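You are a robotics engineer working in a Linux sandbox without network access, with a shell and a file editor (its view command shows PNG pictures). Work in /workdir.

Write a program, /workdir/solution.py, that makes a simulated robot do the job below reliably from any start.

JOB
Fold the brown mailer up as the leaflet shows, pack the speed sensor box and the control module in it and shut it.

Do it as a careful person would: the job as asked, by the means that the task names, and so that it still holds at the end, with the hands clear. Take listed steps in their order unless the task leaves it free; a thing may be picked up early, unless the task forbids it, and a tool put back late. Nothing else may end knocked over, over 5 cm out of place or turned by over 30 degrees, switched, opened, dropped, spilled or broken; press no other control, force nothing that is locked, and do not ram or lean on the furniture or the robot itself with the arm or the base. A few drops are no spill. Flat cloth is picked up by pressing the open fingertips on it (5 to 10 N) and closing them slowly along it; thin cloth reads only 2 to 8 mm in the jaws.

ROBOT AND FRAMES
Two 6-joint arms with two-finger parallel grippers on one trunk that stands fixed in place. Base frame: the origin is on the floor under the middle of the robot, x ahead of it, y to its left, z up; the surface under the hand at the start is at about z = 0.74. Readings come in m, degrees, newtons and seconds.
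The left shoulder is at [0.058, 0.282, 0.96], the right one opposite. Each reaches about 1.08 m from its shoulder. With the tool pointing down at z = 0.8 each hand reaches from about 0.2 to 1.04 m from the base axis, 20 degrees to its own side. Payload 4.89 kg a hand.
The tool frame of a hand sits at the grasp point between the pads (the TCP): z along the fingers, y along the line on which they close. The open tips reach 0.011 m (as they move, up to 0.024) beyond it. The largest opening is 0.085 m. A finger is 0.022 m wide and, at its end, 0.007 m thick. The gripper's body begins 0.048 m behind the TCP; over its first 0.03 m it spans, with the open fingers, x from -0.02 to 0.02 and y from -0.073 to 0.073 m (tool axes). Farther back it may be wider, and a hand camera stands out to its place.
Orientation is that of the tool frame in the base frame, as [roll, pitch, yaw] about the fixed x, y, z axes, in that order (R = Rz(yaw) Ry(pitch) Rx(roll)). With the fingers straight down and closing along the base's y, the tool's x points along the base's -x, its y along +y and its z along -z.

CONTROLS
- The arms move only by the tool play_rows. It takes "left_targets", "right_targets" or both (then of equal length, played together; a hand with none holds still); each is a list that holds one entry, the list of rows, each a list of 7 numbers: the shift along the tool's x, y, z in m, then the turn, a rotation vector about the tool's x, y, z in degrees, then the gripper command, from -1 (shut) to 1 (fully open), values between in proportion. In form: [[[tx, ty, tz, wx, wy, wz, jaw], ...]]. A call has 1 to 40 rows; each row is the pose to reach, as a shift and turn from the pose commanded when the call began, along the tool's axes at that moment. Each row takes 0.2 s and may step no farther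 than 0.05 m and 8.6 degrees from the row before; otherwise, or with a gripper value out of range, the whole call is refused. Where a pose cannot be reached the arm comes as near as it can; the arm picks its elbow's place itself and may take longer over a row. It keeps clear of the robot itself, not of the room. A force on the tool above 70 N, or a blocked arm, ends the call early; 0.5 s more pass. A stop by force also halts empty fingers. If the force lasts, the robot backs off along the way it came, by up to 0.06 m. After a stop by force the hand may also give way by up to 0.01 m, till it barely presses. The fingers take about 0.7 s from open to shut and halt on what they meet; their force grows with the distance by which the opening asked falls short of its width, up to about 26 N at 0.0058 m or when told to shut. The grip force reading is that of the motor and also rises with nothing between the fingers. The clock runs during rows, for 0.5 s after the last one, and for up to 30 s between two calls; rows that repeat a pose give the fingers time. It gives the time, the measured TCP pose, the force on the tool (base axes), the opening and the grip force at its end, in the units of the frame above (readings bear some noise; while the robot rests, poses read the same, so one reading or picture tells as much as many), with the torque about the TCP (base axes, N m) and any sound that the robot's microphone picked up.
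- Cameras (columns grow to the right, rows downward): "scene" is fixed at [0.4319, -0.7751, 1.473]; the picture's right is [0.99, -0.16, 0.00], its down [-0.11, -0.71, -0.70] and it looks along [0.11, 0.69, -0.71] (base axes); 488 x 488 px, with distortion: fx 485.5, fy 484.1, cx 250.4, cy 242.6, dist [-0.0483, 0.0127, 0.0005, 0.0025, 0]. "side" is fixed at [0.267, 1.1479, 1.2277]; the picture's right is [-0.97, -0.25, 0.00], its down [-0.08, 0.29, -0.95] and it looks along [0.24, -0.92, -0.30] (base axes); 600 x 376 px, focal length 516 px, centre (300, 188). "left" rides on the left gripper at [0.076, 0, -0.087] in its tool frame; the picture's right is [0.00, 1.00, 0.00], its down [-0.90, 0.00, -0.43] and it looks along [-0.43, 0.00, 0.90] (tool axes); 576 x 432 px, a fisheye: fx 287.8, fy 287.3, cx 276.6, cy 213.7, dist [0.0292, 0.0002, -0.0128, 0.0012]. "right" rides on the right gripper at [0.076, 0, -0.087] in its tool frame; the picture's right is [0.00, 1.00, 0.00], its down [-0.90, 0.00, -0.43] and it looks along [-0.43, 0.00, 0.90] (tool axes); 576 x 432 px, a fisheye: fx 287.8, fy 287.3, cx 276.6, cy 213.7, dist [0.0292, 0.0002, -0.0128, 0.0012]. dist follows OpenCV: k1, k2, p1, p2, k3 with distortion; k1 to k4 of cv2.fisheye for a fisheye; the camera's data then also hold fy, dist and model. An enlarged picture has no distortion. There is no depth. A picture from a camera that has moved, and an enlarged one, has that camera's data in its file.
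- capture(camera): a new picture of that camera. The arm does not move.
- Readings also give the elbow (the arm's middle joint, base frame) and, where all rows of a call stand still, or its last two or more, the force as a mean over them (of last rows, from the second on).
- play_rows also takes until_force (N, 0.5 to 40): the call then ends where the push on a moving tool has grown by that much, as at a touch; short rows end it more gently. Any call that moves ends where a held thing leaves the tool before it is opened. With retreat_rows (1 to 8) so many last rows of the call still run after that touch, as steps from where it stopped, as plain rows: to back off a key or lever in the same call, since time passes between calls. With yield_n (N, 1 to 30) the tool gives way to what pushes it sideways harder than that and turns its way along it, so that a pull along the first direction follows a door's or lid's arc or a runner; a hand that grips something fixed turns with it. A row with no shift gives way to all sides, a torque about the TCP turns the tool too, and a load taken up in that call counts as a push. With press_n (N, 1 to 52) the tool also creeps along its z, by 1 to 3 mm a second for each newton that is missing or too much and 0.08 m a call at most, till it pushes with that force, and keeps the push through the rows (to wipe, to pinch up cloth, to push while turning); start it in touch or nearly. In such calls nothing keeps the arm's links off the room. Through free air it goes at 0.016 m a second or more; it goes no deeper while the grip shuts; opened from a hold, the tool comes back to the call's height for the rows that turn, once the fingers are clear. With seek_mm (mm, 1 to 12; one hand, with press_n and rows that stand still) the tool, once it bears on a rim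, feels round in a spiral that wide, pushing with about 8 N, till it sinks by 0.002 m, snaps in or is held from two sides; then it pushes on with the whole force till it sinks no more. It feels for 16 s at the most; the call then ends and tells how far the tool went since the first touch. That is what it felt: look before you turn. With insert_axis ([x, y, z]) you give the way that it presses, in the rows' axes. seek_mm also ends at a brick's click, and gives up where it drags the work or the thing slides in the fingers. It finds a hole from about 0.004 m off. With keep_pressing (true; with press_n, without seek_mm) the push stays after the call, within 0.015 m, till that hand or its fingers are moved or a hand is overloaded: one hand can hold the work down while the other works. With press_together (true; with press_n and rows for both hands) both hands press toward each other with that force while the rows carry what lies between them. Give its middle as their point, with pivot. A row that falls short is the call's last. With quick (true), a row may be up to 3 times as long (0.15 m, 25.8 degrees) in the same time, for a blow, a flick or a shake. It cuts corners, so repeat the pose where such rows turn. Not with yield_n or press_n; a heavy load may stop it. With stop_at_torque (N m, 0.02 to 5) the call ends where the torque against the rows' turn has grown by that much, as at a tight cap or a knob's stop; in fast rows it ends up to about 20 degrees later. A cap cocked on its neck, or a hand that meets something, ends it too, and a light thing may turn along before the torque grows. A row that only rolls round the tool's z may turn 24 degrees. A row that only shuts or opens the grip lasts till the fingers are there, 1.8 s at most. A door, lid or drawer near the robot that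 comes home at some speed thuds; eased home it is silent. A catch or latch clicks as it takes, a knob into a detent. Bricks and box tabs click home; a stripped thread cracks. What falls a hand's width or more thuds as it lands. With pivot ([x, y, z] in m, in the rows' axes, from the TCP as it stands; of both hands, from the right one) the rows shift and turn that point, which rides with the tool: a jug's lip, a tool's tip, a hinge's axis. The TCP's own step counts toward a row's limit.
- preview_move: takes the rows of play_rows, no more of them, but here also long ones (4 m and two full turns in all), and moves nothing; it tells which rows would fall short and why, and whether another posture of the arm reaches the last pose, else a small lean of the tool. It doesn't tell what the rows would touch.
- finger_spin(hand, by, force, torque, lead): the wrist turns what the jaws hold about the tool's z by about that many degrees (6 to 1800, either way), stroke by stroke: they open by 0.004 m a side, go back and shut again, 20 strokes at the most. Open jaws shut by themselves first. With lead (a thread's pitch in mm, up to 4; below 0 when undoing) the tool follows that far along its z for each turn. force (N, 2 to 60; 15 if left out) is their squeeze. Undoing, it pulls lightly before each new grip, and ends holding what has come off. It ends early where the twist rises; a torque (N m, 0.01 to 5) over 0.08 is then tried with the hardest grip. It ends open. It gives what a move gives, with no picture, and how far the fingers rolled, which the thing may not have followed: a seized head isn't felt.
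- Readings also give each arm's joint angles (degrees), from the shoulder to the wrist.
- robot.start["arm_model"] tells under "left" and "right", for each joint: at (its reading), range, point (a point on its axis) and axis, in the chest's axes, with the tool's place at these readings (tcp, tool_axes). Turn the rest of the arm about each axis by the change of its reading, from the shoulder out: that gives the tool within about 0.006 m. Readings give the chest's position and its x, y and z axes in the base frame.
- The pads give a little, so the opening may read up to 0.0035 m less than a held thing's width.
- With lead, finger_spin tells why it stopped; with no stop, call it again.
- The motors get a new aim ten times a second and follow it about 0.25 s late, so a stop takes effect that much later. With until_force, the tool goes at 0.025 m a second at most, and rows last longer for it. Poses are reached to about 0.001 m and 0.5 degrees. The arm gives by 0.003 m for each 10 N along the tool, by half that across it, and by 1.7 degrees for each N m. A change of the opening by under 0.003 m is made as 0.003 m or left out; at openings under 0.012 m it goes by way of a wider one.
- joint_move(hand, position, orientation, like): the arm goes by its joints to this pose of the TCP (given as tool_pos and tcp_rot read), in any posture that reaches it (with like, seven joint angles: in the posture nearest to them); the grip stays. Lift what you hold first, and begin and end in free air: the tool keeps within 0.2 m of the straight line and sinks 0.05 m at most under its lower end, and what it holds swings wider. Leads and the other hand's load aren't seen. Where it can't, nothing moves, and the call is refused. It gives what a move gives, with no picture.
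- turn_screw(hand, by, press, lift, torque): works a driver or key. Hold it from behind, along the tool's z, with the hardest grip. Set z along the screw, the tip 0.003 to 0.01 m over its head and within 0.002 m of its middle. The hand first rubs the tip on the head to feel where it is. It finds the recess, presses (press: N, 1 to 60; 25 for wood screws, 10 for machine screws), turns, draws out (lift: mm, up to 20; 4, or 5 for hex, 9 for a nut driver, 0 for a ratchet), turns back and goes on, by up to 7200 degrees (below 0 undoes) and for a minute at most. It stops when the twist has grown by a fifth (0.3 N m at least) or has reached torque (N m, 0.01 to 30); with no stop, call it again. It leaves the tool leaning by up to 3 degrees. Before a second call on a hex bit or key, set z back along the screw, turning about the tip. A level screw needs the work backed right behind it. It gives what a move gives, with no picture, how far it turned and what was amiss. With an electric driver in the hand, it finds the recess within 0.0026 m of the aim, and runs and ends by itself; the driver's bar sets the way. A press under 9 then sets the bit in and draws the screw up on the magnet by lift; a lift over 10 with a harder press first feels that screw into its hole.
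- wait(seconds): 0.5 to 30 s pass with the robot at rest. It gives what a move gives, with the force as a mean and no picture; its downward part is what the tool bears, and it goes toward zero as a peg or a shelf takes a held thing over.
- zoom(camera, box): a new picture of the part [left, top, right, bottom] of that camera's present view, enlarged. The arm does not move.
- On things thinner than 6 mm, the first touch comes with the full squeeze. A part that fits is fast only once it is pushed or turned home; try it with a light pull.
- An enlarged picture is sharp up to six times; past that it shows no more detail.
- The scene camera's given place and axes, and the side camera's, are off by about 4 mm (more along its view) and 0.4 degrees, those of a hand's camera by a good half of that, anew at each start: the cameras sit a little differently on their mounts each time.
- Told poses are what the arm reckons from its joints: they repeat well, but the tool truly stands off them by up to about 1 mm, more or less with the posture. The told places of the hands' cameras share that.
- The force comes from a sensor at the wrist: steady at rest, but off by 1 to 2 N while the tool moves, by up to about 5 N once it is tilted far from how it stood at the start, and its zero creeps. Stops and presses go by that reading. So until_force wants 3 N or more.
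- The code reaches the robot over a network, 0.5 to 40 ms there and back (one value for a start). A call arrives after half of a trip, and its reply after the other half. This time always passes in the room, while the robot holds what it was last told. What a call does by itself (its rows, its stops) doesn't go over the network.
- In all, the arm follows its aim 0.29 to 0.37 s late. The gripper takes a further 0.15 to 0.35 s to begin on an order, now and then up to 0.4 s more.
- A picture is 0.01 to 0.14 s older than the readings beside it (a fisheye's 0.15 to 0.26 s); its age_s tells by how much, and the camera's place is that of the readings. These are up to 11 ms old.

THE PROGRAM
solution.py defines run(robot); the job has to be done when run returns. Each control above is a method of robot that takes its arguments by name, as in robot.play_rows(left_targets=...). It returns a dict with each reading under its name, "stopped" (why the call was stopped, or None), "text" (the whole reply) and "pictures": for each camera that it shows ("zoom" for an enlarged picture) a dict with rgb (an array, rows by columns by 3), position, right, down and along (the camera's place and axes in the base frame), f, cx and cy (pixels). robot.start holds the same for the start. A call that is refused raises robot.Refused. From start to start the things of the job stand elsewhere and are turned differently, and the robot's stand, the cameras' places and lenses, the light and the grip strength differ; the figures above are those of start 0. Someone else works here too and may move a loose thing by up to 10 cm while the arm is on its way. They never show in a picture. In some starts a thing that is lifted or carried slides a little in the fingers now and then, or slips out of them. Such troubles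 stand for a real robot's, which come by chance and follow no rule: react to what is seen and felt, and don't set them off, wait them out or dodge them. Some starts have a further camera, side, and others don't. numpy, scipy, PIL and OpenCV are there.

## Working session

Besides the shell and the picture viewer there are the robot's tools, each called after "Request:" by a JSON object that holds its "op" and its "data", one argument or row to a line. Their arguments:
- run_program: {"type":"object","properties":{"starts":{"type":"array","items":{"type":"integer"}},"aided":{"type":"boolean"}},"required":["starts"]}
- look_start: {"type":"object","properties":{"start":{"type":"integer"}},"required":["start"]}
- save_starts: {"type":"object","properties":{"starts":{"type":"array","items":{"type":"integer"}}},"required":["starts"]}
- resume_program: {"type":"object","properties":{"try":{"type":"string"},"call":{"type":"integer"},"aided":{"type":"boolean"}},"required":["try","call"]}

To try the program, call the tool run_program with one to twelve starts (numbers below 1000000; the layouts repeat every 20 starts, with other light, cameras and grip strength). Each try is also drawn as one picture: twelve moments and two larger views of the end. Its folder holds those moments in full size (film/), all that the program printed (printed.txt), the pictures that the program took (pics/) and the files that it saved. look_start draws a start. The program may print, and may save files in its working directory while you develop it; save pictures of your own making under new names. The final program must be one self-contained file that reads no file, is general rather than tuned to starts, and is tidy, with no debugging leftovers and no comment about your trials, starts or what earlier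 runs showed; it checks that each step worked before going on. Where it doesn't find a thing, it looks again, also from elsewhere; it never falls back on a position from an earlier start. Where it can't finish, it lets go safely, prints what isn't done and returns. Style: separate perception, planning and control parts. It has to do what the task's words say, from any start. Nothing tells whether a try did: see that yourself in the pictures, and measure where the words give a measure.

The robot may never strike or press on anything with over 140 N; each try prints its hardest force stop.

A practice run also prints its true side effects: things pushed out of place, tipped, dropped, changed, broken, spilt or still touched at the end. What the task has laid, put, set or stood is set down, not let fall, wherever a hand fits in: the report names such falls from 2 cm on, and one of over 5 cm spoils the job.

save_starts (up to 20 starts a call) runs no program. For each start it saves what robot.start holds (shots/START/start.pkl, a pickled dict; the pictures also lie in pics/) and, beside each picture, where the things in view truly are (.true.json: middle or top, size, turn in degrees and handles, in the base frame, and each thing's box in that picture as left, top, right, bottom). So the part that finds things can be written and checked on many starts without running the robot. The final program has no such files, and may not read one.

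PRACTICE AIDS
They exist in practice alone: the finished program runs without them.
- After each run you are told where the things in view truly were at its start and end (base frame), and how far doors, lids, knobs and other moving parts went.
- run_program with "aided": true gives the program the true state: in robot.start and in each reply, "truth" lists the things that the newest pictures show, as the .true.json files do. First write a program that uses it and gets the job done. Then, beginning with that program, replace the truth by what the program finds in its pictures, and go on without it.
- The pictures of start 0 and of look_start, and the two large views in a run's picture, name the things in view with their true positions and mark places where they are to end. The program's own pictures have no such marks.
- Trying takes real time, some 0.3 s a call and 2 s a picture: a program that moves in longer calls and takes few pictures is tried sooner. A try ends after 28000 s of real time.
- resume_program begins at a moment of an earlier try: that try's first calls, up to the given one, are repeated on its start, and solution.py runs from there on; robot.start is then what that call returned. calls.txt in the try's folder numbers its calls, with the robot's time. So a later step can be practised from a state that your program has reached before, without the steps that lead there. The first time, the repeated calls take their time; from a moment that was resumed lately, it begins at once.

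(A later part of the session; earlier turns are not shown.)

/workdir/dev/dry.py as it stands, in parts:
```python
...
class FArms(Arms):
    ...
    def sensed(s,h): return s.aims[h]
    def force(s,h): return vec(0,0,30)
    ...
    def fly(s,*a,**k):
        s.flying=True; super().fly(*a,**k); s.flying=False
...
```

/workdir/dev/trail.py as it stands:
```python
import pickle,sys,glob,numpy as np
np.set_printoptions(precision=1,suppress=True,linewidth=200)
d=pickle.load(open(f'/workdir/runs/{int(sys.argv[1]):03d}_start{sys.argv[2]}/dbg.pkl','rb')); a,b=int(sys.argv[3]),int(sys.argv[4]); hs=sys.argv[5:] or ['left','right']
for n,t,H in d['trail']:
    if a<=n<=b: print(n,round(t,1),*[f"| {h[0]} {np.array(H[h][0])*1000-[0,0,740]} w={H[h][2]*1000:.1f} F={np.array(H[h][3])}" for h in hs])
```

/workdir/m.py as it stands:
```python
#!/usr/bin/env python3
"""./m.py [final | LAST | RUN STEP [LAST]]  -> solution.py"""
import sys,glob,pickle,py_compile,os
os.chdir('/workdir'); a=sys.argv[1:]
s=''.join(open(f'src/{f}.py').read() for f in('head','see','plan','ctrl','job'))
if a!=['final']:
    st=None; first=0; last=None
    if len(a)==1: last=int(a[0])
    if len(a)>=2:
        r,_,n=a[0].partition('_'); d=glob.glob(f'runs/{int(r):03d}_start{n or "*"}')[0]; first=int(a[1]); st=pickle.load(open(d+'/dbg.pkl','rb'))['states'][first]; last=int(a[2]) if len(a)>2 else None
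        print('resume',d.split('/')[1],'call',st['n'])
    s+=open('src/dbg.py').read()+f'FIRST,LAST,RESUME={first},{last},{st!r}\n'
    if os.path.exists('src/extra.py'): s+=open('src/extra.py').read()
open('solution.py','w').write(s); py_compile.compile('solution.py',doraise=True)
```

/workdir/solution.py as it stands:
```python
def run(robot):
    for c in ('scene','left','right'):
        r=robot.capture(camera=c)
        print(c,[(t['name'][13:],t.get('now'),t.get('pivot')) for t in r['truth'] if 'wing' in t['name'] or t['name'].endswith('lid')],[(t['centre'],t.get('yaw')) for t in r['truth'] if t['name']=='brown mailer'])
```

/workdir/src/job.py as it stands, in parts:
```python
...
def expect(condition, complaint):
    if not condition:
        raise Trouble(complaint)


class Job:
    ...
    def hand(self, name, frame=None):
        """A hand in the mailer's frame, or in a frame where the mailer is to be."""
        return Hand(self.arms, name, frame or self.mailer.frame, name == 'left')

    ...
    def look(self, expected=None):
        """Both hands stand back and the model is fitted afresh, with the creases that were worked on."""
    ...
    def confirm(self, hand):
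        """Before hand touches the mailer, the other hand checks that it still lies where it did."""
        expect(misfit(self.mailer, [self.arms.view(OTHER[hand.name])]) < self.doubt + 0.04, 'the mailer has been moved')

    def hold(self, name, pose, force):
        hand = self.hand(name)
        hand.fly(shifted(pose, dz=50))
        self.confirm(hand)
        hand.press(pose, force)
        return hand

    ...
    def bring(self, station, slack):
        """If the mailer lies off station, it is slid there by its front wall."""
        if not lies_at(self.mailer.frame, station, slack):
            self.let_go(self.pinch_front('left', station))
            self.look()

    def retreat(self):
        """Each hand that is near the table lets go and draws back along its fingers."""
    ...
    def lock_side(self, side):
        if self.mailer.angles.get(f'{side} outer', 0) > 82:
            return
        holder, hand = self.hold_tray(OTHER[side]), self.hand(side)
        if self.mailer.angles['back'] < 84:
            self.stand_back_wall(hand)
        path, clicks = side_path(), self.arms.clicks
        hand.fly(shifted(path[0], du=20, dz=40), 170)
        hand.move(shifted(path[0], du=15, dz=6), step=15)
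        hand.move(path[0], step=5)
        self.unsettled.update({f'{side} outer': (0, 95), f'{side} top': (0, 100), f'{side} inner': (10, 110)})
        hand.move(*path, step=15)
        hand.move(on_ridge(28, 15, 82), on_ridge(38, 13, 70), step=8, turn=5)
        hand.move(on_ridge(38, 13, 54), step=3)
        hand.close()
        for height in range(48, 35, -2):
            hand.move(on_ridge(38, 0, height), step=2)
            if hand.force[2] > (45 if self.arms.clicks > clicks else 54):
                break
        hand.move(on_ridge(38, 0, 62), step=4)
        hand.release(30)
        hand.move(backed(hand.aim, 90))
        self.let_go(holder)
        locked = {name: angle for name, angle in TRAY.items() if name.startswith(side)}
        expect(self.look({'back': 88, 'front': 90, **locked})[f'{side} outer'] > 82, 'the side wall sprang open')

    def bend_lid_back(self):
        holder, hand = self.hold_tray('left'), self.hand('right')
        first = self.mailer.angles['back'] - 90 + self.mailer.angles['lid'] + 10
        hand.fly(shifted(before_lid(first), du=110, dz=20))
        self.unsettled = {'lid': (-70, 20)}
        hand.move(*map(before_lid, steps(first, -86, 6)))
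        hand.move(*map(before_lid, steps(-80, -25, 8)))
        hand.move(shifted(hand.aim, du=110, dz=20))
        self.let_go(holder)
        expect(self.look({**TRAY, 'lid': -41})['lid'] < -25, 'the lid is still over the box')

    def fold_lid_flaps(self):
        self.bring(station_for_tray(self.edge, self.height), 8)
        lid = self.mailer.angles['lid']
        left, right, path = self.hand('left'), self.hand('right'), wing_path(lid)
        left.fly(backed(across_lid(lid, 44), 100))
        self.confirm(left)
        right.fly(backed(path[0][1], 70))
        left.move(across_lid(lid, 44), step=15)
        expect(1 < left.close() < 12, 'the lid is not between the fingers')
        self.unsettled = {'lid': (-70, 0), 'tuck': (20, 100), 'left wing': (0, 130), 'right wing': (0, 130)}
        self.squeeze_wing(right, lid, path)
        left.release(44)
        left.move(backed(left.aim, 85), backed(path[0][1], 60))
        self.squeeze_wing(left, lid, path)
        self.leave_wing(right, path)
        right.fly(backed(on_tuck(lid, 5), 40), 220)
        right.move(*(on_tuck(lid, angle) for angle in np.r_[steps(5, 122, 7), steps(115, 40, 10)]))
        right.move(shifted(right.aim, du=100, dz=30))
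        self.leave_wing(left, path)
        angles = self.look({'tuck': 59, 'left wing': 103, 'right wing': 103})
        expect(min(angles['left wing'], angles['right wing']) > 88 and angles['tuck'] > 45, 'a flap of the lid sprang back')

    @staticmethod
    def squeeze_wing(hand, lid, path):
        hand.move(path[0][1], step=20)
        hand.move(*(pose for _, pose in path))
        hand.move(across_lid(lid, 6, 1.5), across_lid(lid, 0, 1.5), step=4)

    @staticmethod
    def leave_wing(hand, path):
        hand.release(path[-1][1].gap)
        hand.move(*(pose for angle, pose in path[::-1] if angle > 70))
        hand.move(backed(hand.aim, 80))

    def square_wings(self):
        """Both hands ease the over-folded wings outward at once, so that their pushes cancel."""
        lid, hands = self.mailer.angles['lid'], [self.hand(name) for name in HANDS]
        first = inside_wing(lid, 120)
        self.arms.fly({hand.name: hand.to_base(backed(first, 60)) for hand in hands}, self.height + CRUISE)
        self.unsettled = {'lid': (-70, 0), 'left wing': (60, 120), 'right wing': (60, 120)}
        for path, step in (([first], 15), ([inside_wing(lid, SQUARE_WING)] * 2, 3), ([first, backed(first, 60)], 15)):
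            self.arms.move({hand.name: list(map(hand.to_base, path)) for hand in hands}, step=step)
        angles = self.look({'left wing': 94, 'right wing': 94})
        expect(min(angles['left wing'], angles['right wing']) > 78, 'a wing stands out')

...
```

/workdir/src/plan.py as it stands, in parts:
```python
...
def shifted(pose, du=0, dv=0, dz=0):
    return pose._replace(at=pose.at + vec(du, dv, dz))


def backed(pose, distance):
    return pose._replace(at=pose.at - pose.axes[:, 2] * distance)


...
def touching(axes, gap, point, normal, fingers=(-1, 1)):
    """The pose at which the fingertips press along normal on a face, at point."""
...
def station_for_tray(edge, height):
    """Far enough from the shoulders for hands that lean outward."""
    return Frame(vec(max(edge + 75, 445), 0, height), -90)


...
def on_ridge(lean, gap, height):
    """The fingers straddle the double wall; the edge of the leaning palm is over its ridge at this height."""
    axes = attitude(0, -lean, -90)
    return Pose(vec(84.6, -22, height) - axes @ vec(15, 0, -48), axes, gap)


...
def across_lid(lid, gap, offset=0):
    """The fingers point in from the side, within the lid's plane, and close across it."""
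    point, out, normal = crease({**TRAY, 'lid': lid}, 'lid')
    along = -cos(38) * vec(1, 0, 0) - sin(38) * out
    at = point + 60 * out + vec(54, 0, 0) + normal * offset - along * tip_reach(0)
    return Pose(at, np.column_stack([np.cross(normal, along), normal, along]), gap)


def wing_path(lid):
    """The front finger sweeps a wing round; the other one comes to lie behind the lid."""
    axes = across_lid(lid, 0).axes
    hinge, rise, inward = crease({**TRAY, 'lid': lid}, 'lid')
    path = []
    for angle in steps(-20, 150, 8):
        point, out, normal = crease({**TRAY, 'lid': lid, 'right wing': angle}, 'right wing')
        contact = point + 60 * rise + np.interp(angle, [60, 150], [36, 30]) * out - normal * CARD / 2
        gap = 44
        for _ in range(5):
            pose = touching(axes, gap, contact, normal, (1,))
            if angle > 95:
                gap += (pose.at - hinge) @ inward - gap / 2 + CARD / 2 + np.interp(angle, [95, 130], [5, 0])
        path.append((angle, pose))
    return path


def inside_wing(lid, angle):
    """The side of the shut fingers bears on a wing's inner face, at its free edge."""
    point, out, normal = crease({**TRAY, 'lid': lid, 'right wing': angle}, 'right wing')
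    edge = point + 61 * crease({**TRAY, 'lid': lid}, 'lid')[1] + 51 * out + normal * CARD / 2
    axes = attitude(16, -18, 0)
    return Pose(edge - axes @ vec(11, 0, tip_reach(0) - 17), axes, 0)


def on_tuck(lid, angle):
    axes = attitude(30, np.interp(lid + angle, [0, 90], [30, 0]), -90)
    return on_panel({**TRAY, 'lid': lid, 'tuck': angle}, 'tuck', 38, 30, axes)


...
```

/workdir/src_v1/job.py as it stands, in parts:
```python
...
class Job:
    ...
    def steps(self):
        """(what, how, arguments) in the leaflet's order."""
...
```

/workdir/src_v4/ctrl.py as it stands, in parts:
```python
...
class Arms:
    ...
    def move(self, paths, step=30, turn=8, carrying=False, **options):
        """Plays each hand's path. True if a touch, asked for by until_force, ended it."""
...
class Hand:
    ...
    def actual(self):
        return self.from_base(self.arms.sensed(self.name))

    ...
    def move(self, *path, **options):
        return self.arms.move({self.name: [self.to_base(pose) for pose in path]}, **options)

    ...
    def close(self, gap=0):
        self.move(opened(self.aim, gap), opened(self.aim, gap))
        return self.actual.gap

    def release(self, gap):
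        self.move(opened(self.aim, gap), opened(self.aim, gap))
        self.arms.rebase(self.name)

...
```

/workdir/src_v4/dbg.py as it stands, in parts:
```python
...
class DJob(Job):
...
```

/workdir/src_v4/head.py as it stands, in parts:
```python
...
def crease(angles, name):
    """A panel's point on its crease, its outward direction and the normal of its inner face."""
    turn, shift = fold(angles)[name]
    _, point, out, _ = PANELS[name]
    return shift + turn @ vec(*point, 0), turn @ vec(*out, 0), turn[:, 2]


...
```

```bash
cd /workdir && python - <<'EOF'
import re
p=open('src/plan.py').read()
a=p.index('def wing_path(lid):'); b=p.index('def inside_wing')
p=p[:a]+'''def on_wing(lid, angle, gap):
    """The front finger on a wing's outer face. Past upright, an open back finger comes to lie behind the lid."""
    axes = across_lid(lid, 0).axes
    hinge, rise, inward = crease({**TRAY, 'lid': lid}, 'lid')
    point, out, normal = crease({**TRAY, 'lid': lid, 'right wing': angle}, 'right wing')
    contact = point + 60 * rise + np.interp(angle, [60, 150], [36, 30]) * out - normal * CARD / 2
    if not gap:
        return touching(axes, 0, contact, normal)
    for _ in range(5):
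        pose = touching(axes, gap, contact, normal, (1,))
        if angle > 95:
            gap += (pose.at - hinge) @ inward - gap / 2 + CARD / 2 + np.interp(angle, [95, 135], [8, 0])
    return pose


'''+p[b:]
open('src/plan.py','w').write(p)

j=open('src/job.py').read()
a=j.index('    def fold_lid_flaps(self):'); b=j.index('    def square_wings')
j=j[:a]+'''    def fold_lid_flaps(self):
        """One hand holds the lid while the other folds a wing, then they swap. A half-folded wing gives no hold."""
        self.bring(station_for_tray(self.edge, self.height), 4)
        lid, wings = self.mailer.angles['lid'], {name: self.mailer.angles.get(f'{name} wing', 0) for name in HANDS}
        hands = {name: self.hand(name) for name in sorted(HANDS, key=lambda name: 25 < wings[name] < 88)}
        holder, folder = hands.values()
        flat, start = wings[holder.name] <= 25, on_wing(lid, -20, 0)
        holder.fly(backed(across_lid(lid, 44) if flat else on_wing(lid, 50, 48), 100))
        self.confirm(holder)
        folder.fly(backed(start, 70))
        self.unsettled = {'lid': (-70, 0), 'tuck': (20, 100), 'left wing': (0, 130), 'right wing': (0, 130)}
        if flat:
            holder.move(across_lid(lid, 44), step=15)
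            expect(1 < holder.close() < 12, 'the lid is not between the fingers')
        else:
            self.squeeze_wing(holder, lid)
        self.raise_wing(folder, lid)
        self.squeeze_wing(folder, lid)
        if flat:
            holder.release(44)
            holder.move(backed(holder.aim, 85), backed(start, 60))
            self.raise_wing(holder, lid)
            self.squeeze_wing(holder, lid)
        self.leave_wing(hands['right'], lid)
        self.bend_tuck(hands['right'], lid)
        self.leave_wing(hands['left'], lid)
        angles = self.look({'tuck': 59, 'left wing': 103, 'right wing': 103})
        expect(min(angles['left wing'], angles['right wing']) > 88 and angles['tuck'] > 45, 'a flap of the lid sprang back')

    @staticmethod
    def raise_wing(hand, lid):
        """With shut fingers, since an open fingertip curls in when its back is loaded."""
        hand.move(on_wing(lid, -20, 0), step=20)
        hand.move(*(on_wing(lid, angle, 0) for angle in np.r_[steps(-20, 115, 8), steps(105, 50, 12)]))

    @staticmethod
    def squeeze_wing(hand, lid):
        hand.move(*[on_wing(lid, 50, 48)] * 3, step=15)
        hand.move(*(on_wing(lid, angle, 48) for angle in steps(50, 150, 7)))
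        expect(hand.actual.gap < 28, 'the wing is wedged between the fingers')
        hand.move(across_lid(lid, 6, 1.5), across_lid(lid, 0, 1.5), step=4)
        expect(2 < hand.actual.gap < 12, 'the wing does not lie against the lid')

    @staticmethod
    def leave_wing(hand, lid):
        path = [on_wing(lid, angle, 48) for angle in steps(150, 72, 8)]
        hand.release(path[0].gap)
        hand.move(*path)
        hand.move(backed(hand.aim, 80))

    @staticmethod
    def bend_tuck(hand, lid):
        hand.fly(backed(on_tuck(lid, 5), 40), 220)
        hand.move(*(on_tuck(lid, angle) for angle in np.r_[steps(5, 122, 7), steps(115, 40, 10)]))
        hand.move(shifted(hand.aim, du=100, dz=30))

'''+j[b:]
old=j[j.index("        for height in range(48, 35, -2):"):j.index("        hand.move(on_ridge(38, 0, 62), step=4)")]
j=j.replace(old,'''        self.press_home(hand, clicks)
''')
j=j.replace('''    def bend_lid_back(self):''','''    def press_home(self, hand, clicks):
        """The palm presses on the ridge in small steps: until the tab clicks, and two more to seat it."""
        seating = 0
        for height in range(48, 35, -2):
            hand.move(on_ridge(38, 0, height), step=2)
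            seating += self.arms.clicks > clicks
            if seating > 2 or hand.force[2] > (42 if seating else 52):
                return

    def bend_lid_back(self):''')
open('src/job.py','w').write(j)
EOF
diff src_v4/job.py src/job.py | sed -n 1,60p; sed -i 's/^def fclose.*/def fclose(s,gap=0): s.move(opened(s.aim,gap)); return gap+5 if gap else 3\nexpect=lambda c,m:None/' dev/dry.py; head -3 dev/kin.py; python dev/dry.py "260,steps_=[16,17],card=True,leaf=390" "460,steps_=[16,17],card=True,leaf=390"
```

```text
8a9
> SQUARE_WING = 93
43a45
>             ('set the wings square', self.square_wings),
389,393c391
<         hand.move(on_ridge(38, 0, 46), step=2)
<         for height in steps(44, 38, 2):
<             if self.arms.clicks > clicks or hand.force[2] > 52:
<                 break
<             hand.move(on_ridge(38, 0, height), step=2)
---
>         self.press_home(hand, clicks)
400a399,407
>     def press_home(self, hand, clicks):
>         """The palm presses on the ridge in small steps: until the tab clicks, and two more to seat it."""
>         seating = 0
>         for height in range(48, 35, -2):
>             hand.move(on_ridge(38, 0, height), step=2)
>             seating += self.arms.clicks > clicks
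>             if seating > 2 or hand.force[2] > (42 if seating else 52):
>                 return
> 
413,420c420,428
<         self.bring(station_for_tray(self.edge, self.height), 8)
<         lid = self.mailer.angles['lid']
<         left, right, path = self.hand('left'), self.hand('right'), wing_path(lid)
<         left.fly(backed(across_lid(lid, 44), 100))
<         self.confirm(left)
<         right.fly(backed(path[0][1], 70))
<         left.move(across_lid(lid, 44), step=15)
<         expect(1 < left.close() < 12, 'the lid is not between the fingers')
---
>         """One hand holds the lid while the other folds a wing, then they swap. A half-folded wing gives no hold."""
>         self.bring(station_for_tray(self.edge, self.height), 4)
>         lid, wings = self.mailer.angles['lid'], {name: self.mailer.angles.get(f'{name} wing', 0) for name in HANDS}
>         hands = {name: self.hand(name) for name in sorted(HANDS, key=lambda name: 25 < wings[name] < 88)}
>         holder, folder = hands.values()
>         flat, start = wings[holder.name] <= 25, on_wing(lid, -20, 0)
>         holder.fly(backed(across_lid(lid, 44) if flat else on_wing(lid, 50, 48), 100))
>         self.confirm(holder)
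>         folder.fly(backed(start, 70))
422,430c430,444
<         self.squeeze_wing(right, lid, path)
<         left.release(44)
<         left.move(backed(left.aim, 85), backed(path[0][1], 60))
<         self.squeeze_wing(left, lid, path)
<         self.leave_wing(right, path)
<         right.fly(backed(on_tuck(lid, 5), 40), 220)
<         right.move(*(on_tuck(lid, angle) for angle in np.r_[steps(5, 122, 7), steps(115, 40, 10)]))
<         right.move(shifted(right.aim, du=100, dz=30))
<         self.leave_wing(left, path)
---
>         if flat:
>             holder.move(across_lid(lid, 44), step=15)
>             expect(1 < holder.close() < 12, 'the lid is not between the fingers')
>         else:
>             self.squeeze_wing(holder, lid)
>         self.raise_wing(folder, lid)
>         self.squeeze_wing(folder, lid)
>         if flat:
import sys,pickle,numpy as np
S={}
exec(''.join(open(f'/workdir/src/{f}.py').read() for f in('head','see','plan','ctrl','job')),globals())
edge 260 du 0 dv 0 yaw 0 rows 2315
   17 set the wings square l|r:24
edge 460 du 0 dv 0 yaw 0 rows 2311
   17 set the wings square l|r:24
```

```bash
cd /workdir && cat > dev/extra_relook.py <<'EOF'

_att=DJob.attempt
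def _a(s,what,how,*a):
    if not hasattr(s,'fresh'):
        s.fresh=1; s.arms.aims={h:s.arms.sensed(h) for h in HANDS}; s.unsettled=dict(UNSET); s.retreat(); s.look()
    return _att(s,what,how,*a)
DJob.attempt=_a
EOF
cp dev/extra_relook.py src/extra.py; echo "UNSET={'lid': (-70, 0), 'tuck': (20, 100), 'left wing': (0, 130), 'right wing': (0, 130)}" >> src/extra.py; ./m.py 55_28 16
```

```text
resume 055_start28 call 339
```

Request:
{"op": "resume_program", "data": {
  "try": "055_start28",
  "call": 364,
  "aided": true
}}

```text
start 28: the program ran to its end; ended at 845 s after 51 calls; force stops 0; side effects: none; picture: runs/058_start28/film.png
truly, at the start (base frame, m): brown mailer middle [0.519, 0.062, 0.741], turned -67.0 degrees; speed sensor box middle [0.444, 0.295, 0.749], turned 28.0 degrees; brown mailer inside top [0.523, 0.064, 0.743], turned -67.0 degrees; control module middle [0.417, -0.267, 0.749], turned -73.0 degrees; brown mailer left inner wall middle [0.446, 0.232, 0.741], turned to -0.0 degrees (shut 90.0, open 0.0); brown mailer left wall top middle [0.459, 0.202, 0.741], turned to -0.0 degrees (shut 90.0, open 0.0); brown mailer left back ear middle [0.55, 0.192, 0.741], turned to 0.0 degrees (shut 90.0, open 0.0); brown mailer left outer wall middle [0.472, 0.171, 0.741], turned to -0.0 degrees (shut 90.0, open 0.0); brown mailer left lid wing middle [0.628, 0.217, 0.741], turned to 0.0 degrees (shut 90.0, open 0.0); brown mailer right inner wall middle [0.592, -0.107, 0.741], turned to -0.0 degrees (shut 90.0, open 0.0); brown mailer right wall top middle [0.579, -0.077, 0.741], turned to -0.0 degrees (shut 90.0, open 0.0); brown mailer right front ear middle [0.488, -0.068, 0.741], turned to -0.0 degrees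 (shut 90.0, open 0.0); brown mailer right outer wall middle [0.566, -0.047, 0.741], turned to -0.0 degrees (shut 90.0, open 0.0); brown mailer left front ear middle [0.403, 0.129, 0.741], turned to -0.0 degrees (shut 90.0, open 0.0); brown mailer right back ear middle [0.635, -0.005, 0.741], turned to 0.0 degrees (shut 90.0, open 0.0); brown mailer back wall middle [0.594, 0.094, 0.741], turned to -0.0 degrees (shut 90.0, open 0.0)
truly, at the end (base frame, m): control module middle [0.438, -0.025, 0.77], turned -89.0 degrees; brown mailer right wall top middle [0.448, -0.113, 0.801], turned to 93.4 degrees (shut 90.0, open 0.0); brown mailer right lid wing middle [0.45, -0.105, 0.777], turned to 90.5 degrees (shut 90.0, open 0.0); brown mailer right outer wall middle [0.448, -0.117, 0.772], turned to 89.6 degrees (shut 90.0, open 0.0); brown mailer left wall top middle [0.45, 0.057, 0.801], turned to 93.2 degrees (shut 90.0, open 0.0); brown mailer right inner wall middle [0.448, -0.109, 0.772], turned to 86.0 degrees (shut 90.0, open 0.0); brown mailer left back ear middle [0.479, 0.057, 0.77], turned to 89.5 degrees (shut 90.0, open 0.0); brown mailer lid middle [0.45, -0.028, 0.799], turned to 91.4 degrees (shut 90.0, open 0.0); brown mailer left outer wall middle [0.45, 0.061, 0.772], turned to 89.6 degrees (shut 90.0, open 0.0); brown mailer left lid wing middle [0.451, 0.046, 0.778], turned to 98.4 degrees (shut 90.0, open 0.0); brown mailer left inner wall middle [0.45, 0.053, 0.772], turned to 86.1 degrees (shut 90.0, open 0.0); brown mailer back wall middle [0.5, -0.029, 0.772], turned to 91.2 degrees (shut 90.0, open 0.0); brown mailer tuck flap middle [0.4, -0.027, 0.77], turned to 88.1 degrees (shut 90.0, open 0.0); brown mailer front wall middle [0.397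, -0.027, 0.771], turned to 89.2 degrees (shut 90.0, open 0.0); leaflet middle [0.919, 0.15, 0.873], turned -88.0 degrees
truly, parts that move: brown mailer left inner wall turns from 90 (shut) to 0 (open) degrees: -0 at the start, -0 to 86.1 on the way, 86.1 at the end; brown mailer left wall top turns from 90 (shut) to 0 (open) degrees: -0 at the start, -0 to 93.3 on the way, 93.2 at the end; brown mailer left back ear turns from 90 (shut) to 0 (open) degrees: 0 at the start, 0 to 89.5 on the way, 89.5 at the end; brown mailer left outer wall turns from 90 (shut) to 0 (open) degrees: -0 at the start, -0 to 89.8 on the way, 89.6 at the end; brown mailer left lid wing turns from 90 (shut) to 0 (open) degrees: 0 at the start, 0 to 172 on the way, 98.4 at the end; brown mailer right inner wall turns from 90 (shut) to 0 (open) degrees: -0 at the start, -0 to 86 on the way, 86 at the end; brown mailer right wall top turns from 90 (shut) to 0 (open) degrees: -0 at the start, -0 to 93.5 on the way, 93.4 at the end; brown mailer right front ear turns from 90 (shut) to 0 (open) degrees: -0 at the start, -0 to -0 on the way, -0 at the end
The mailer is folded, packed and shut.
```

```bash
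cd /workdir && cat runs/058_start28/log.txt | cut -c1-200; python dev/trail.py 58 28 340 365
```

```text
  [342] look at [43.7  4.8] -0.2 mis 0.005 err [0.7 1.4] -0.5 lid=-27/-30 tuck=31/31 Lwing=64/56 Rwing=110/104
  [365] look at [28.8  5.6] -0.5 mis 0.002 err [0.7 1.5] 0.2 lid=-30/-33 tuck=50/54 Lwing=110/104 Rwing=110/104
16 fold the wings and the t=795 F=6
  [372] look at [28.9  5.7] -0.5 mis 0.001 err [0.8 1.6] 0.2 lid=-30/-34 Lwing=102/94 Rwing=99/90
17 set the wings square t=809 F=3
   [385] NOTE stopped in row 4 (left hand): the held thing left the tool; the commanded pose is now the measured one
  [390] look at [28.7  4.9] -0.8 mis 0.002 err [0.6 0.7] -0.1 lid=92/91 tuck=88/88 Rwing=99/90!
18 shut the lid t=845 F=31
The mailer is folded, packed and shut.
340 733.2 | l [549.2 210.1 276.7] w=84.7 F=[ 0.  -1.3  1.2] | r [ 550.1 -210.4  277. ] w=85.3 F=[ 1.7  0.2 -1.1]
343 737.3 | l [549.6 210.1 276.5] w=84.7 F=[-0.5 -1.1  1.6] | r [ 563.9 -245.4  171.5] w=48.1 F=[ 3.   0.9 -1.8]
345 741.2 | l [579.8 129.1 152.7] w=0.0 F=[-0.1 -1.9  2.3] | r [ 564.  -245.4  171.8] w=48.1 F=[ 4.   0.6 -2.2]
346 743.6 | l [579.6 129.2 152.7] w=0.0 F=[-0.1 -1.7  2.8] | r [ 536.3 -166.2  117.2] w=48.1 F=[ 3.1  0.8 -1.8]
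347 747.4 | l [579.6 129.1 152.8] w=0.0 F=[ 0.3 -2.   2.6] | r [ 525.6 -119.3  124.7] w=16.8 F=[ 3.3  0.2 -1.1]
348 749.3 | l [579.6 129.1 152.8] w=0.0 F=[-0.3 -1.5  2.3] | r [ 534.8 -117.2  129.1] w=5.2 F=[ 3.   0.7 -3. ]
349 750.7 | l [559.3  73.6 114.3] w=0.0 F=[ 0.1 -1.5  2.2] | r [ 534.8 -117.2  129.1] w=5.2 F=[ 2.7  0.8 -3.2]
350 756.1 | l [516.1  81.5 129.3] w=0.0 F=[-0.2 -2.1  2. ] | r [ 535.  -117.3  129.2] w=5.2 F=[ 3.2  0.3 -3.1]
351 757.5 | l [536.1  78.7 116.4] w=48.7 F=[ 0.3 -1.3  2.2] | r [ 534.9 -117.3  129.1] w=5.2 F=[ 2.9  0.5 -3.4]
352 762.0 | l [526.6  31.5 124. ] w=18.3 F=[-1.1 -0.6  1.5] | r [ 535.  -117.5  129.2] w=4.9 F=[ 2.9 -0.7 -2.7]
353 768.6 | l [534.8  29.8 127.3] w=8.7 F=[-2.7  2.3 -1.6] | r [ 535.8 -118.5  130.4] w=4.9 F=[ 5.4 -3.2 -0.1]
354 770.0 | l [535.5  29.1 127.9] w=8.7 F=[-0.4 -0.7  0.7] | r [ 534.6 -116.6  129.7] w=18.0 F=[ 2.4  0.1 -1.6]
355 772.8 | l [535.4  28.9 128. ] w=8.7 F=[-0.9 -1.8  0.6] | r [ 528.9 -154.7  119.9] w=48.1 F=[ 3.5  1.5 -2.4]
356 774.0 | l [535.4  28.8 128. ] w=8.7 F=[-0.7 -1.3  0.5] | r [ 551.8 -217.8  163.3] w=48.1 F=[ 3.2  1.3 -2.6]
357 777.6 | l [535.4  28.9 127.9] w=8.7 F=[-0.6 -1.7  0.7] | r [ 601.3 -103.6  223.8] w=0.0 F=[ 3.9  1.7 -0.9]
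358 783.8 | l [535.5  29.4 128.1] w=8.4 F=[-0.8 -1.5  2.2] | r [558.8 -80.  202.3] w=0.0 F=[ 3.   1.4 -1.2]
359 785.4 | l [535.5  29.2 128.2] w=8.4 F=[-0.2 -1.4  2.4] | r [ 560.2 -179.8  232.8] w=0.0 F=[ 3.3  1.7 -1. ]
360 786.8 | l [535.5  29.4 128.1] w=18.8 F=[-0.3 -1.4  1.8] | r [ 560.1 -179.7  232.1] w=0.0 F=[ 3.6  1.7 -0.6]
361 789.6 | l [528.6  66.3 120.2] w=48.1 F=[-0.3 -2.3  2.1] | r [ 560.1 -179.8  232.1] w=0.0 F=[ 3.7  1.6 -0.6]
362 790.8 | l [551.6 129.8 163.5] w=48.1 F=[-0.6 -2.3  2.1] | r [ 560.2 -179.6  232.1] w=0.0 F=[ 3.7  1.8 -0.9]
363 794.6 | l [549.1 210.1 275.6] w=85.3 F=[-0.7 -0.8  1.3] | r [ 549.6 -209.9  276.2] w=85.3 F=[ 1.7  1.  -1.8]
```

```bash
cd /workdir && rm src/extra.py && ./m.py && cp -r src src_v5 && grep -H -B2 "slipped" runs/0[45]*/log.txt | grep -E "NOTE|slipped" | cut -c1-150
```

```text
runs/046_start0/log.txt-   [300] NOTE stopped in row 4 (left hand): the held thing left the tool; the commanded pose is now the measured one
runs/046_start0/log.txt:The speed sensor box slipped from the fingers.
runs/046_start10/log.txt-   [12] NOTE stopped in row 2 (left hand): the held thing left the tool; the commanded pose is now the measured one
runs/046_start10/log.txt:Trouble while trying to lay the blank straight at the table's edge: it slipped from the fingers.
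runs/051_start10/log.txt-   [300] NOTE stopped in row 2 (left hand): the held thing left the tool; the commanded pose is now the measured one
runs/051_start10/log.txt:Trouble while trying to pack the speed sensor box: it slipped from the fingers.
runs/052_start13/log.txt-   [323] NOTE stopped in row 9 (right hand): the held thing left the tool; the commanded pose is now the measured one
runs/052_start13/log.txt:The control module slipped from the fingers.
runs/052_start14/log.txt-   [25] NOTE stopped in row 5 (right hand): the held thing left the tool; the commanded pose is now the measured one
runs/052_start14/log.txt:Trouble while trying to lay the blank straight at the table's edge: it slipped from the fingers.
runs/055_start21/log.txt-   [338] NOTE stopped in row 4 (left hand): the held thing left the tool; the commanded pose is now the measured one
runs/055_start21/log.txt:The speed sensor box slipped from the fingers.
```

Request:
{"op": "run_program", "data": {
  "starts": [30,31,32,33,34,35,36,37,38,39],
  "aided": true
}}

```text
start 30: the program ran to its end; ended at 807 s after 387 calls; force stops 0; side effects: none; picture: runs/059_start30/film.png
truly, at the start (base frame, m): brown mailer middle [0.49, -0.031, 0.741], turned -115.0 degrees; speed sensor box middle [0.45, 0.228, 0.749], turned -75.0 degrees; brown mailer inside top [0.493, -0.032, 0.743], turned -115.0 degrees; control module middle [0.402, -0.289, 0.749], turned -38.0 degrees; brown mailer left inner wall middle [0.568, 0.136, 0.741], turned to -0.0 degrees (shut 90.0, open 0.0); brown mailer left wall top middle [0.554, 0.107, 0.741], turned to -0.0 degrees (shut 90.0, open 0.0); brown mailer left outer wall middle [0.54, 0.077, 0.741], turned to -0.0 degrees (shut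 90.0, open 0.0); brown mailer left front ear middle [0.463, 0.101, 0.741], turned to -0.0 degrees (shut 90.0, open 0.0); brown mailer left back ear middle [0.608, 0.032, 0.741], turned to 0.0 degrees (shut 90.0, open 0.0); brown mailer front wall middle [0.416, 0.004, 0.741], turned to 0.0 degrees (shut 90.0, open 0.0); brown mailer left lid wing middle [0.678, -0.01, 0.741], turned to 0.0 degrees (shut 90.0, open 0.0); brown mailer back wall middle [0.563, -0.065, 0.741], turned to -0.0 degrees (shut 90.0, open 0.0); crew four box middle [0.94, -0.55, 0.82], turned -82.0 degrees; brown mailer right lid wing middle [0.593, -0.189, 0.741], turned to 0.0 degrees (shut 90.0, open 0.0); brown mailer lid middle [0.636, -0.1, 0.741], turned to -0.0 degrees (shut 90.0, open 0.0); brown mailer right front ear middle [0.371, -0.094, 0.741], turned to -0.0 degrees (shut 90.0, open 0.0)
truly, at the end (base frame, m): brown mailer middle [0.444, 0.01, 0.741], turned -95.0 degrees; speed sensor box middle [0.439, 0.01, 0.752], turned -96.0 degrees; brown mailer inside top [0.448, 0.01, 0.743], turned -95.0 degrees; control module middle [0.44, 0.011, 0.77], turned 85.0 degrees; brown mailer left wall top middle [0.451, 0.095, 0.802], turned to 89.4 degrees (shut 90.0, open 0.0); brown mailer right wall top middle [0.437, -0.075, 0.801], turned to 93.2 degrees (shut 90.0, open 0.0); brown mailer left back ear middle [0.479, 0.093, 0.77], turned to 89.5 degrees (shut 90.0, open 0.0); brown mailer left outer wall middle [0.451, 0.099, 0.772], turned to 89.5 degrees (shut 90.0, open 0.0); brown mailer left lid wing middle [0.451, 0.086, 0.777], turned to 91.8 degrees (shut 90.0, open 0.0); brown mailer left inner wall middle [0.45, 0.092, 0.772], turned to 89.9 degrees (shut 90.0, open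 0.0); brown mailer right back ear middle [0.465, -0.077, 0.77], turned to 89.5 degrees (shut 90.0, open 0.0); brown mailer left front ear middle [0.421, 0.098, 0.77], turned to 89.4 degrees (shut 90.0, open 0.0); brown mailer right outer wall middle [0.436, -0.078, 0.772], turned to 89.6 degrees (shut 90.0, open 0.0); brown mailer right lid wing middle [0.439, -0.066, 0.777], turned to 92.3 degrees (shut 90.0, open 0.0); brown mailer right inner wall middle [0.437, -0.071, 0.772], turned to 86.2 degrees (shut 90.0, open 0.0); brown mailer lid middle [0.444, 0.01, 0.799], turned to 91.4 degrees (shut 90.0, open 0.0)
truly, parts that move: brown mailer left inner wall turns from 90 (shut) to 0 (open) degrees: -0 at the start, -0.1 to 137.5 on the way, 89.9 at the end; brown mailer left wall top turns from 90 (shut) to 0 (open) degrees: -0 at the start, -0 to 90.8 on the way, 89.4 at the end; brown mailer left outer wall turns from 90 (shut) to 0 (open) degrees: -0 at the start, -0.1 to 90.4 on the way, 89.5 at the end; brown mailer left front ear turns from 90 (shut) to 0 (open) degrees: -0 at the start, -62.4 to 160.2 on the way, 89.4 at the end; brown mailer left back ear turns from 90 (shut) to 0 (open) degrees: 0 at the start, -54.5 to 154.8 on the way, 89.5 at the end; brown mailer front wall turns from 90 (shut) to 0 (open) degrees: 0 at the start, 0 to 156.4 on the way, 89.2 at the end; brown mailer left lid wing turns from 90 (shut) to 0 (open) degrees: 0 at the start, 0 to 172 on the way, 91.8 at the end; brown mailer back wall turns from 90 (shut) to 0 (open) degrees: -0 at the start, -0 to 156.2 on the way, 91.2 at the end
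The mailer is folded, packed and shut.

start 31: the program ran to its end; ended at 788 s after 390 calls; force stops 0; side effects: none; picture: runs/059_start31/film.png
truly, at the start (base frame, m): brown mailer middle [0.4, 0.029, 0.741], turned 143.0 degrees; speed sensor box middle [0.449, 0.4, 0.749], turned 177.0 degrees; brown mailer inside top [0.398, 0.026, 0.743], turned 143.0 degrees; control module middle [0.39, -0.314, 0.749], turned -175.0 degrees; brown mailer left inner wall middle [0.548, -0.081, 0.741], turned to -0.0 degrees (shut 90.0, open 0.0); brown mailer left wall top middle [0.522, -0.062, 0.741], turned to -0.0 degrees (shut 90.0, open 0.0); brown mailer left back ear middle [0.439, -0.099, 0.741], turned to 0.0 degrees (shut 90.0, open 0.0); brown mailer left outer wall middle [0.495, -0.042, 0.741], turned to -0.0 degrees (shut 90.0, open 0.0); brown mailer left lid wing middle [0.383, -0.16, 0.741], turned to 0.0 degrees (shut 90.0, open 0.0); brown mailer left front ear middle [0.534, 0.029, 0.741], turned to -0.0 degrees (shut 90.0, open 0.0); leaflet middle [0.808, 0.071, 0.873], turned -77.0 degrees
truly, at the end (base frame, m): brown mailer middle [0.45, 0.008, 0.741], turned -94.0 degrees; speed sensor box middle [0.446, 0.008, 0.752], turned 86.0 degrees; brown mailer inside top [0.454, 0.008, 0.743], turned -94.0 degrees; control module middle [0.445, 0.012, 0.77], turned -94.0 degrees; brown mailer left wall top middle [0.456, 0.094, 0.802], turned to 87.7 degrees (shut 90.0, open 0.0); brown mailer right wall top middle [0.444, -0.077, 0.801], turned to 90.8 degrees (shut 90.0, open 0.0); brown mailer left back ear middle [0.484, 0.092, 0.77], turned to 89.4 degrees (shut 90.0, open 0.0); brown mailer left outer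 wall middle [0.456, 0.097, 0.772], turned to 89.5 degrees (shut 90.0, open 0.0); brown mailer left lid wing middle [0.456, 0.084, 0.777], turned to 93.2 degrees (shut 90.0, open 0.0); brown mailer left inner wall middle [0.455, 0.09, 0.773], turned to 91.6 degrees (shut 90.0, open 0.0); brown mailer right back ear middle [0.472, -0.078, 0.77], turned to 89.5 degrees (shut 90.0, open 0.0); brown mailer right outer wall middle [0.444, -0.08, 0.772], turned to 89.5 degrees (shut 90.0, open 0.0); brown mailer right lid wing middle [0.446, -0.068, 0.777], turned to 92.0 degrees (shut 90.0, open 0.0); brown mailer left front ear middle [0.426, 0.095, 0.77], turned to 89.4 degrees (shut 90.0, open 0.0); brown mailer right inner wall middle [0.444, -0.073, 0.772], turned to 88.5 degrees (shut 90.0, open 0.0); brown mailer right front ear middle [0.415, -0.075, 0.77], turned to 89.4 degrees (shut 90.0, open 0.0)
truly, parts that move: brown mailer left inner wall turns from 90 (shut) to 0 (open) degrees: -0 at the start, -0.1 to 136.1 on the way, 91.6 at the end; brown mailer left wall top turns from 90 (shut) to 0 (open) degrees: -0 at the start, -0 to 89.2 on the way, 87.7 at the end; brown mailer left back ear turns from 90 (shut) to 0 (open) degrees: 0 at the start, -55.9 to 155.2 on the way, 89.4 at the end; brown mailer left outer wall turns from 90 (shut) to 0 (open) degrees: -0 at the start, -0.1 to 90.4 on the way, 89.5 at the end; brown mailer left lid wing turns from 90 (shut) to 0 (open) degrees: 0 at the start, 0 to 172 on the way, 93.2 at the end; brown mailer left front ear turns from 90 (shut) to 0 (open) degrees: -0 at the start, -65.4 to 158.8 on the way, 89.4 at the end; brown mailer front wall turns from 90 (shut) to 0 (open) degrees: 0 at the start, 0 to 157.4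 on the way, 89.2 at the end; brown mailer right front ear turns from 90 (shut) to 0 (open) degrees: -0 at the start, -65.4 to 161 on the way, 89.4 at the end
The mailer is folded, packed and shut.

start 32: the program ran to its end; ended at 845 s after 400 calls; force stops 0; side effects: none; picture: runs/059_start32/film.png
truly, at the start (base frame, m): brown mailer middle [0.504, 0.015, 0.741], turned 37.0 degrees; speed sensor box middle [0.523, 0.305, 0.749], turned -62.0 degrees; brown mailer inside top [0.501, 0.018, 0.743], turned 37.0 degrees; control module middle [0.434, -0.23, 0.749], turned 99.0 degrees; brown mailer right lid wing middle [0.484, 0.203, 0.741], turned to 0.0 degrees (shut 90.0, open 0.0); brown mailer right inner wall middle [0.65, 0.127, 0.741], turned to -0.0 degrees (shut 90.0, open 0.0); brown mailer right back ear middle [0.54, 0.144, 0.741], turned to 0.0 degrees (shut 90.0, open 0.0); brown mailer right wall top middle [0.624, 0.107, 0.741], turned to -0.0 degrees (shut 90.0, open 0.0); brown mailer right outer wall middle [0.598, 0.087, 0.741], turned to -0.0 degrees (shut 90.0, open 0.0); brown mailer left front ear middle [0.467, -0.114, 0.741], turned to -0.0 degrees (shut 90.0, open 0.0); brown mailer front wall middle [0.553, -0.049, 0.741], turned to 0.0 degrees (shut 90.0, open 0.0); brown mailer lid middle [0.405, 0.143, 0.741], turned to -0.0 degrees (shut 90.0, open 0.0); brown mailer tuck flap middle [0.359, 0.204, 0.741], turned to -0.0 degrees (shut 90.0, open 0.0); brown mailer back wall middle [0.454, 0.08, 0.741], turned to -0.0 degrees (shut 90.0, open 0.0); brown mailer right front ear middle [0.638, 0.017, 0.741], turned to -0.0 degrees (shut 90.0, open 0.0); brown mailer left outer wall middle [0.41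, -0.057, 0.741], turned to -0.0 degrees (shut 90.0, open 0.0)
truly, at the end (base frame, m): brown mailer middle [0.447, 0.007, 0.741], turned -93.0 degrees; speed sensor box middle [0.443, 0.006, 0.752], turned -94.0 degrees; brown mailer inside top [0.45, 0.007, 0.743], turned -93.0 degrees; control module middle [0.442, 0.007, 0.77], turned 88.0 degrees; brown mailer left wall top middle [0.451, 0.092, 0.802], turned to 87.8 degrees (shut 90.0, open 0.0); brown mailer right wall top middle [0.442, -0.078, 0.801], turned to 92.8 degrees (shut 90.0, open 0.0); brown mailer left back ear middle [0.479, 0.091, 0.77], turned to 89.5 degrees (shut 90.0, open 0.0); brown mailer left outer wall middle [0.451, 0.095, 0.772], turned to 89.5 degrees (shut 90.0, open 0.0); brown mailer left lid wing middle [0.452, 0.083, 0.777], turned to 92.1 degrees (shut 90.0, open 0.0); brown mailer right back ear middle [0.471, -0.079, 0.77], turned to 89.5 degrees (shut 90.0, open 0.0); brown mailer left inner wall middle [0.451, 0.088, 0.773], turned to 91.5 degrees (shut 90.0, open 0.0); brown mailer right outer wall middle [0.442, -0.081, 0.772], turned to 89.5 degrees (shut 90.0, open 0.0); brown mailer right lid wing middle [0.444, -0.069, 0.777], turned to 93.1 degrees (shut 90.0, open 0.0); brown mailer right inner wall middle [0.442, -0.074, 0.772], turned to 86.5 degrees (shut 90.0, open 0.0); brown mailer left front ear middle [0.422, 0.093, 0.77], turned to 89.4 degrees (shut 90.0, open 0.0); brown mailer right front ear middle [0.413, -0.077, 0.77], turned to 89.4 degrees (shut 90.0, open 0.0)
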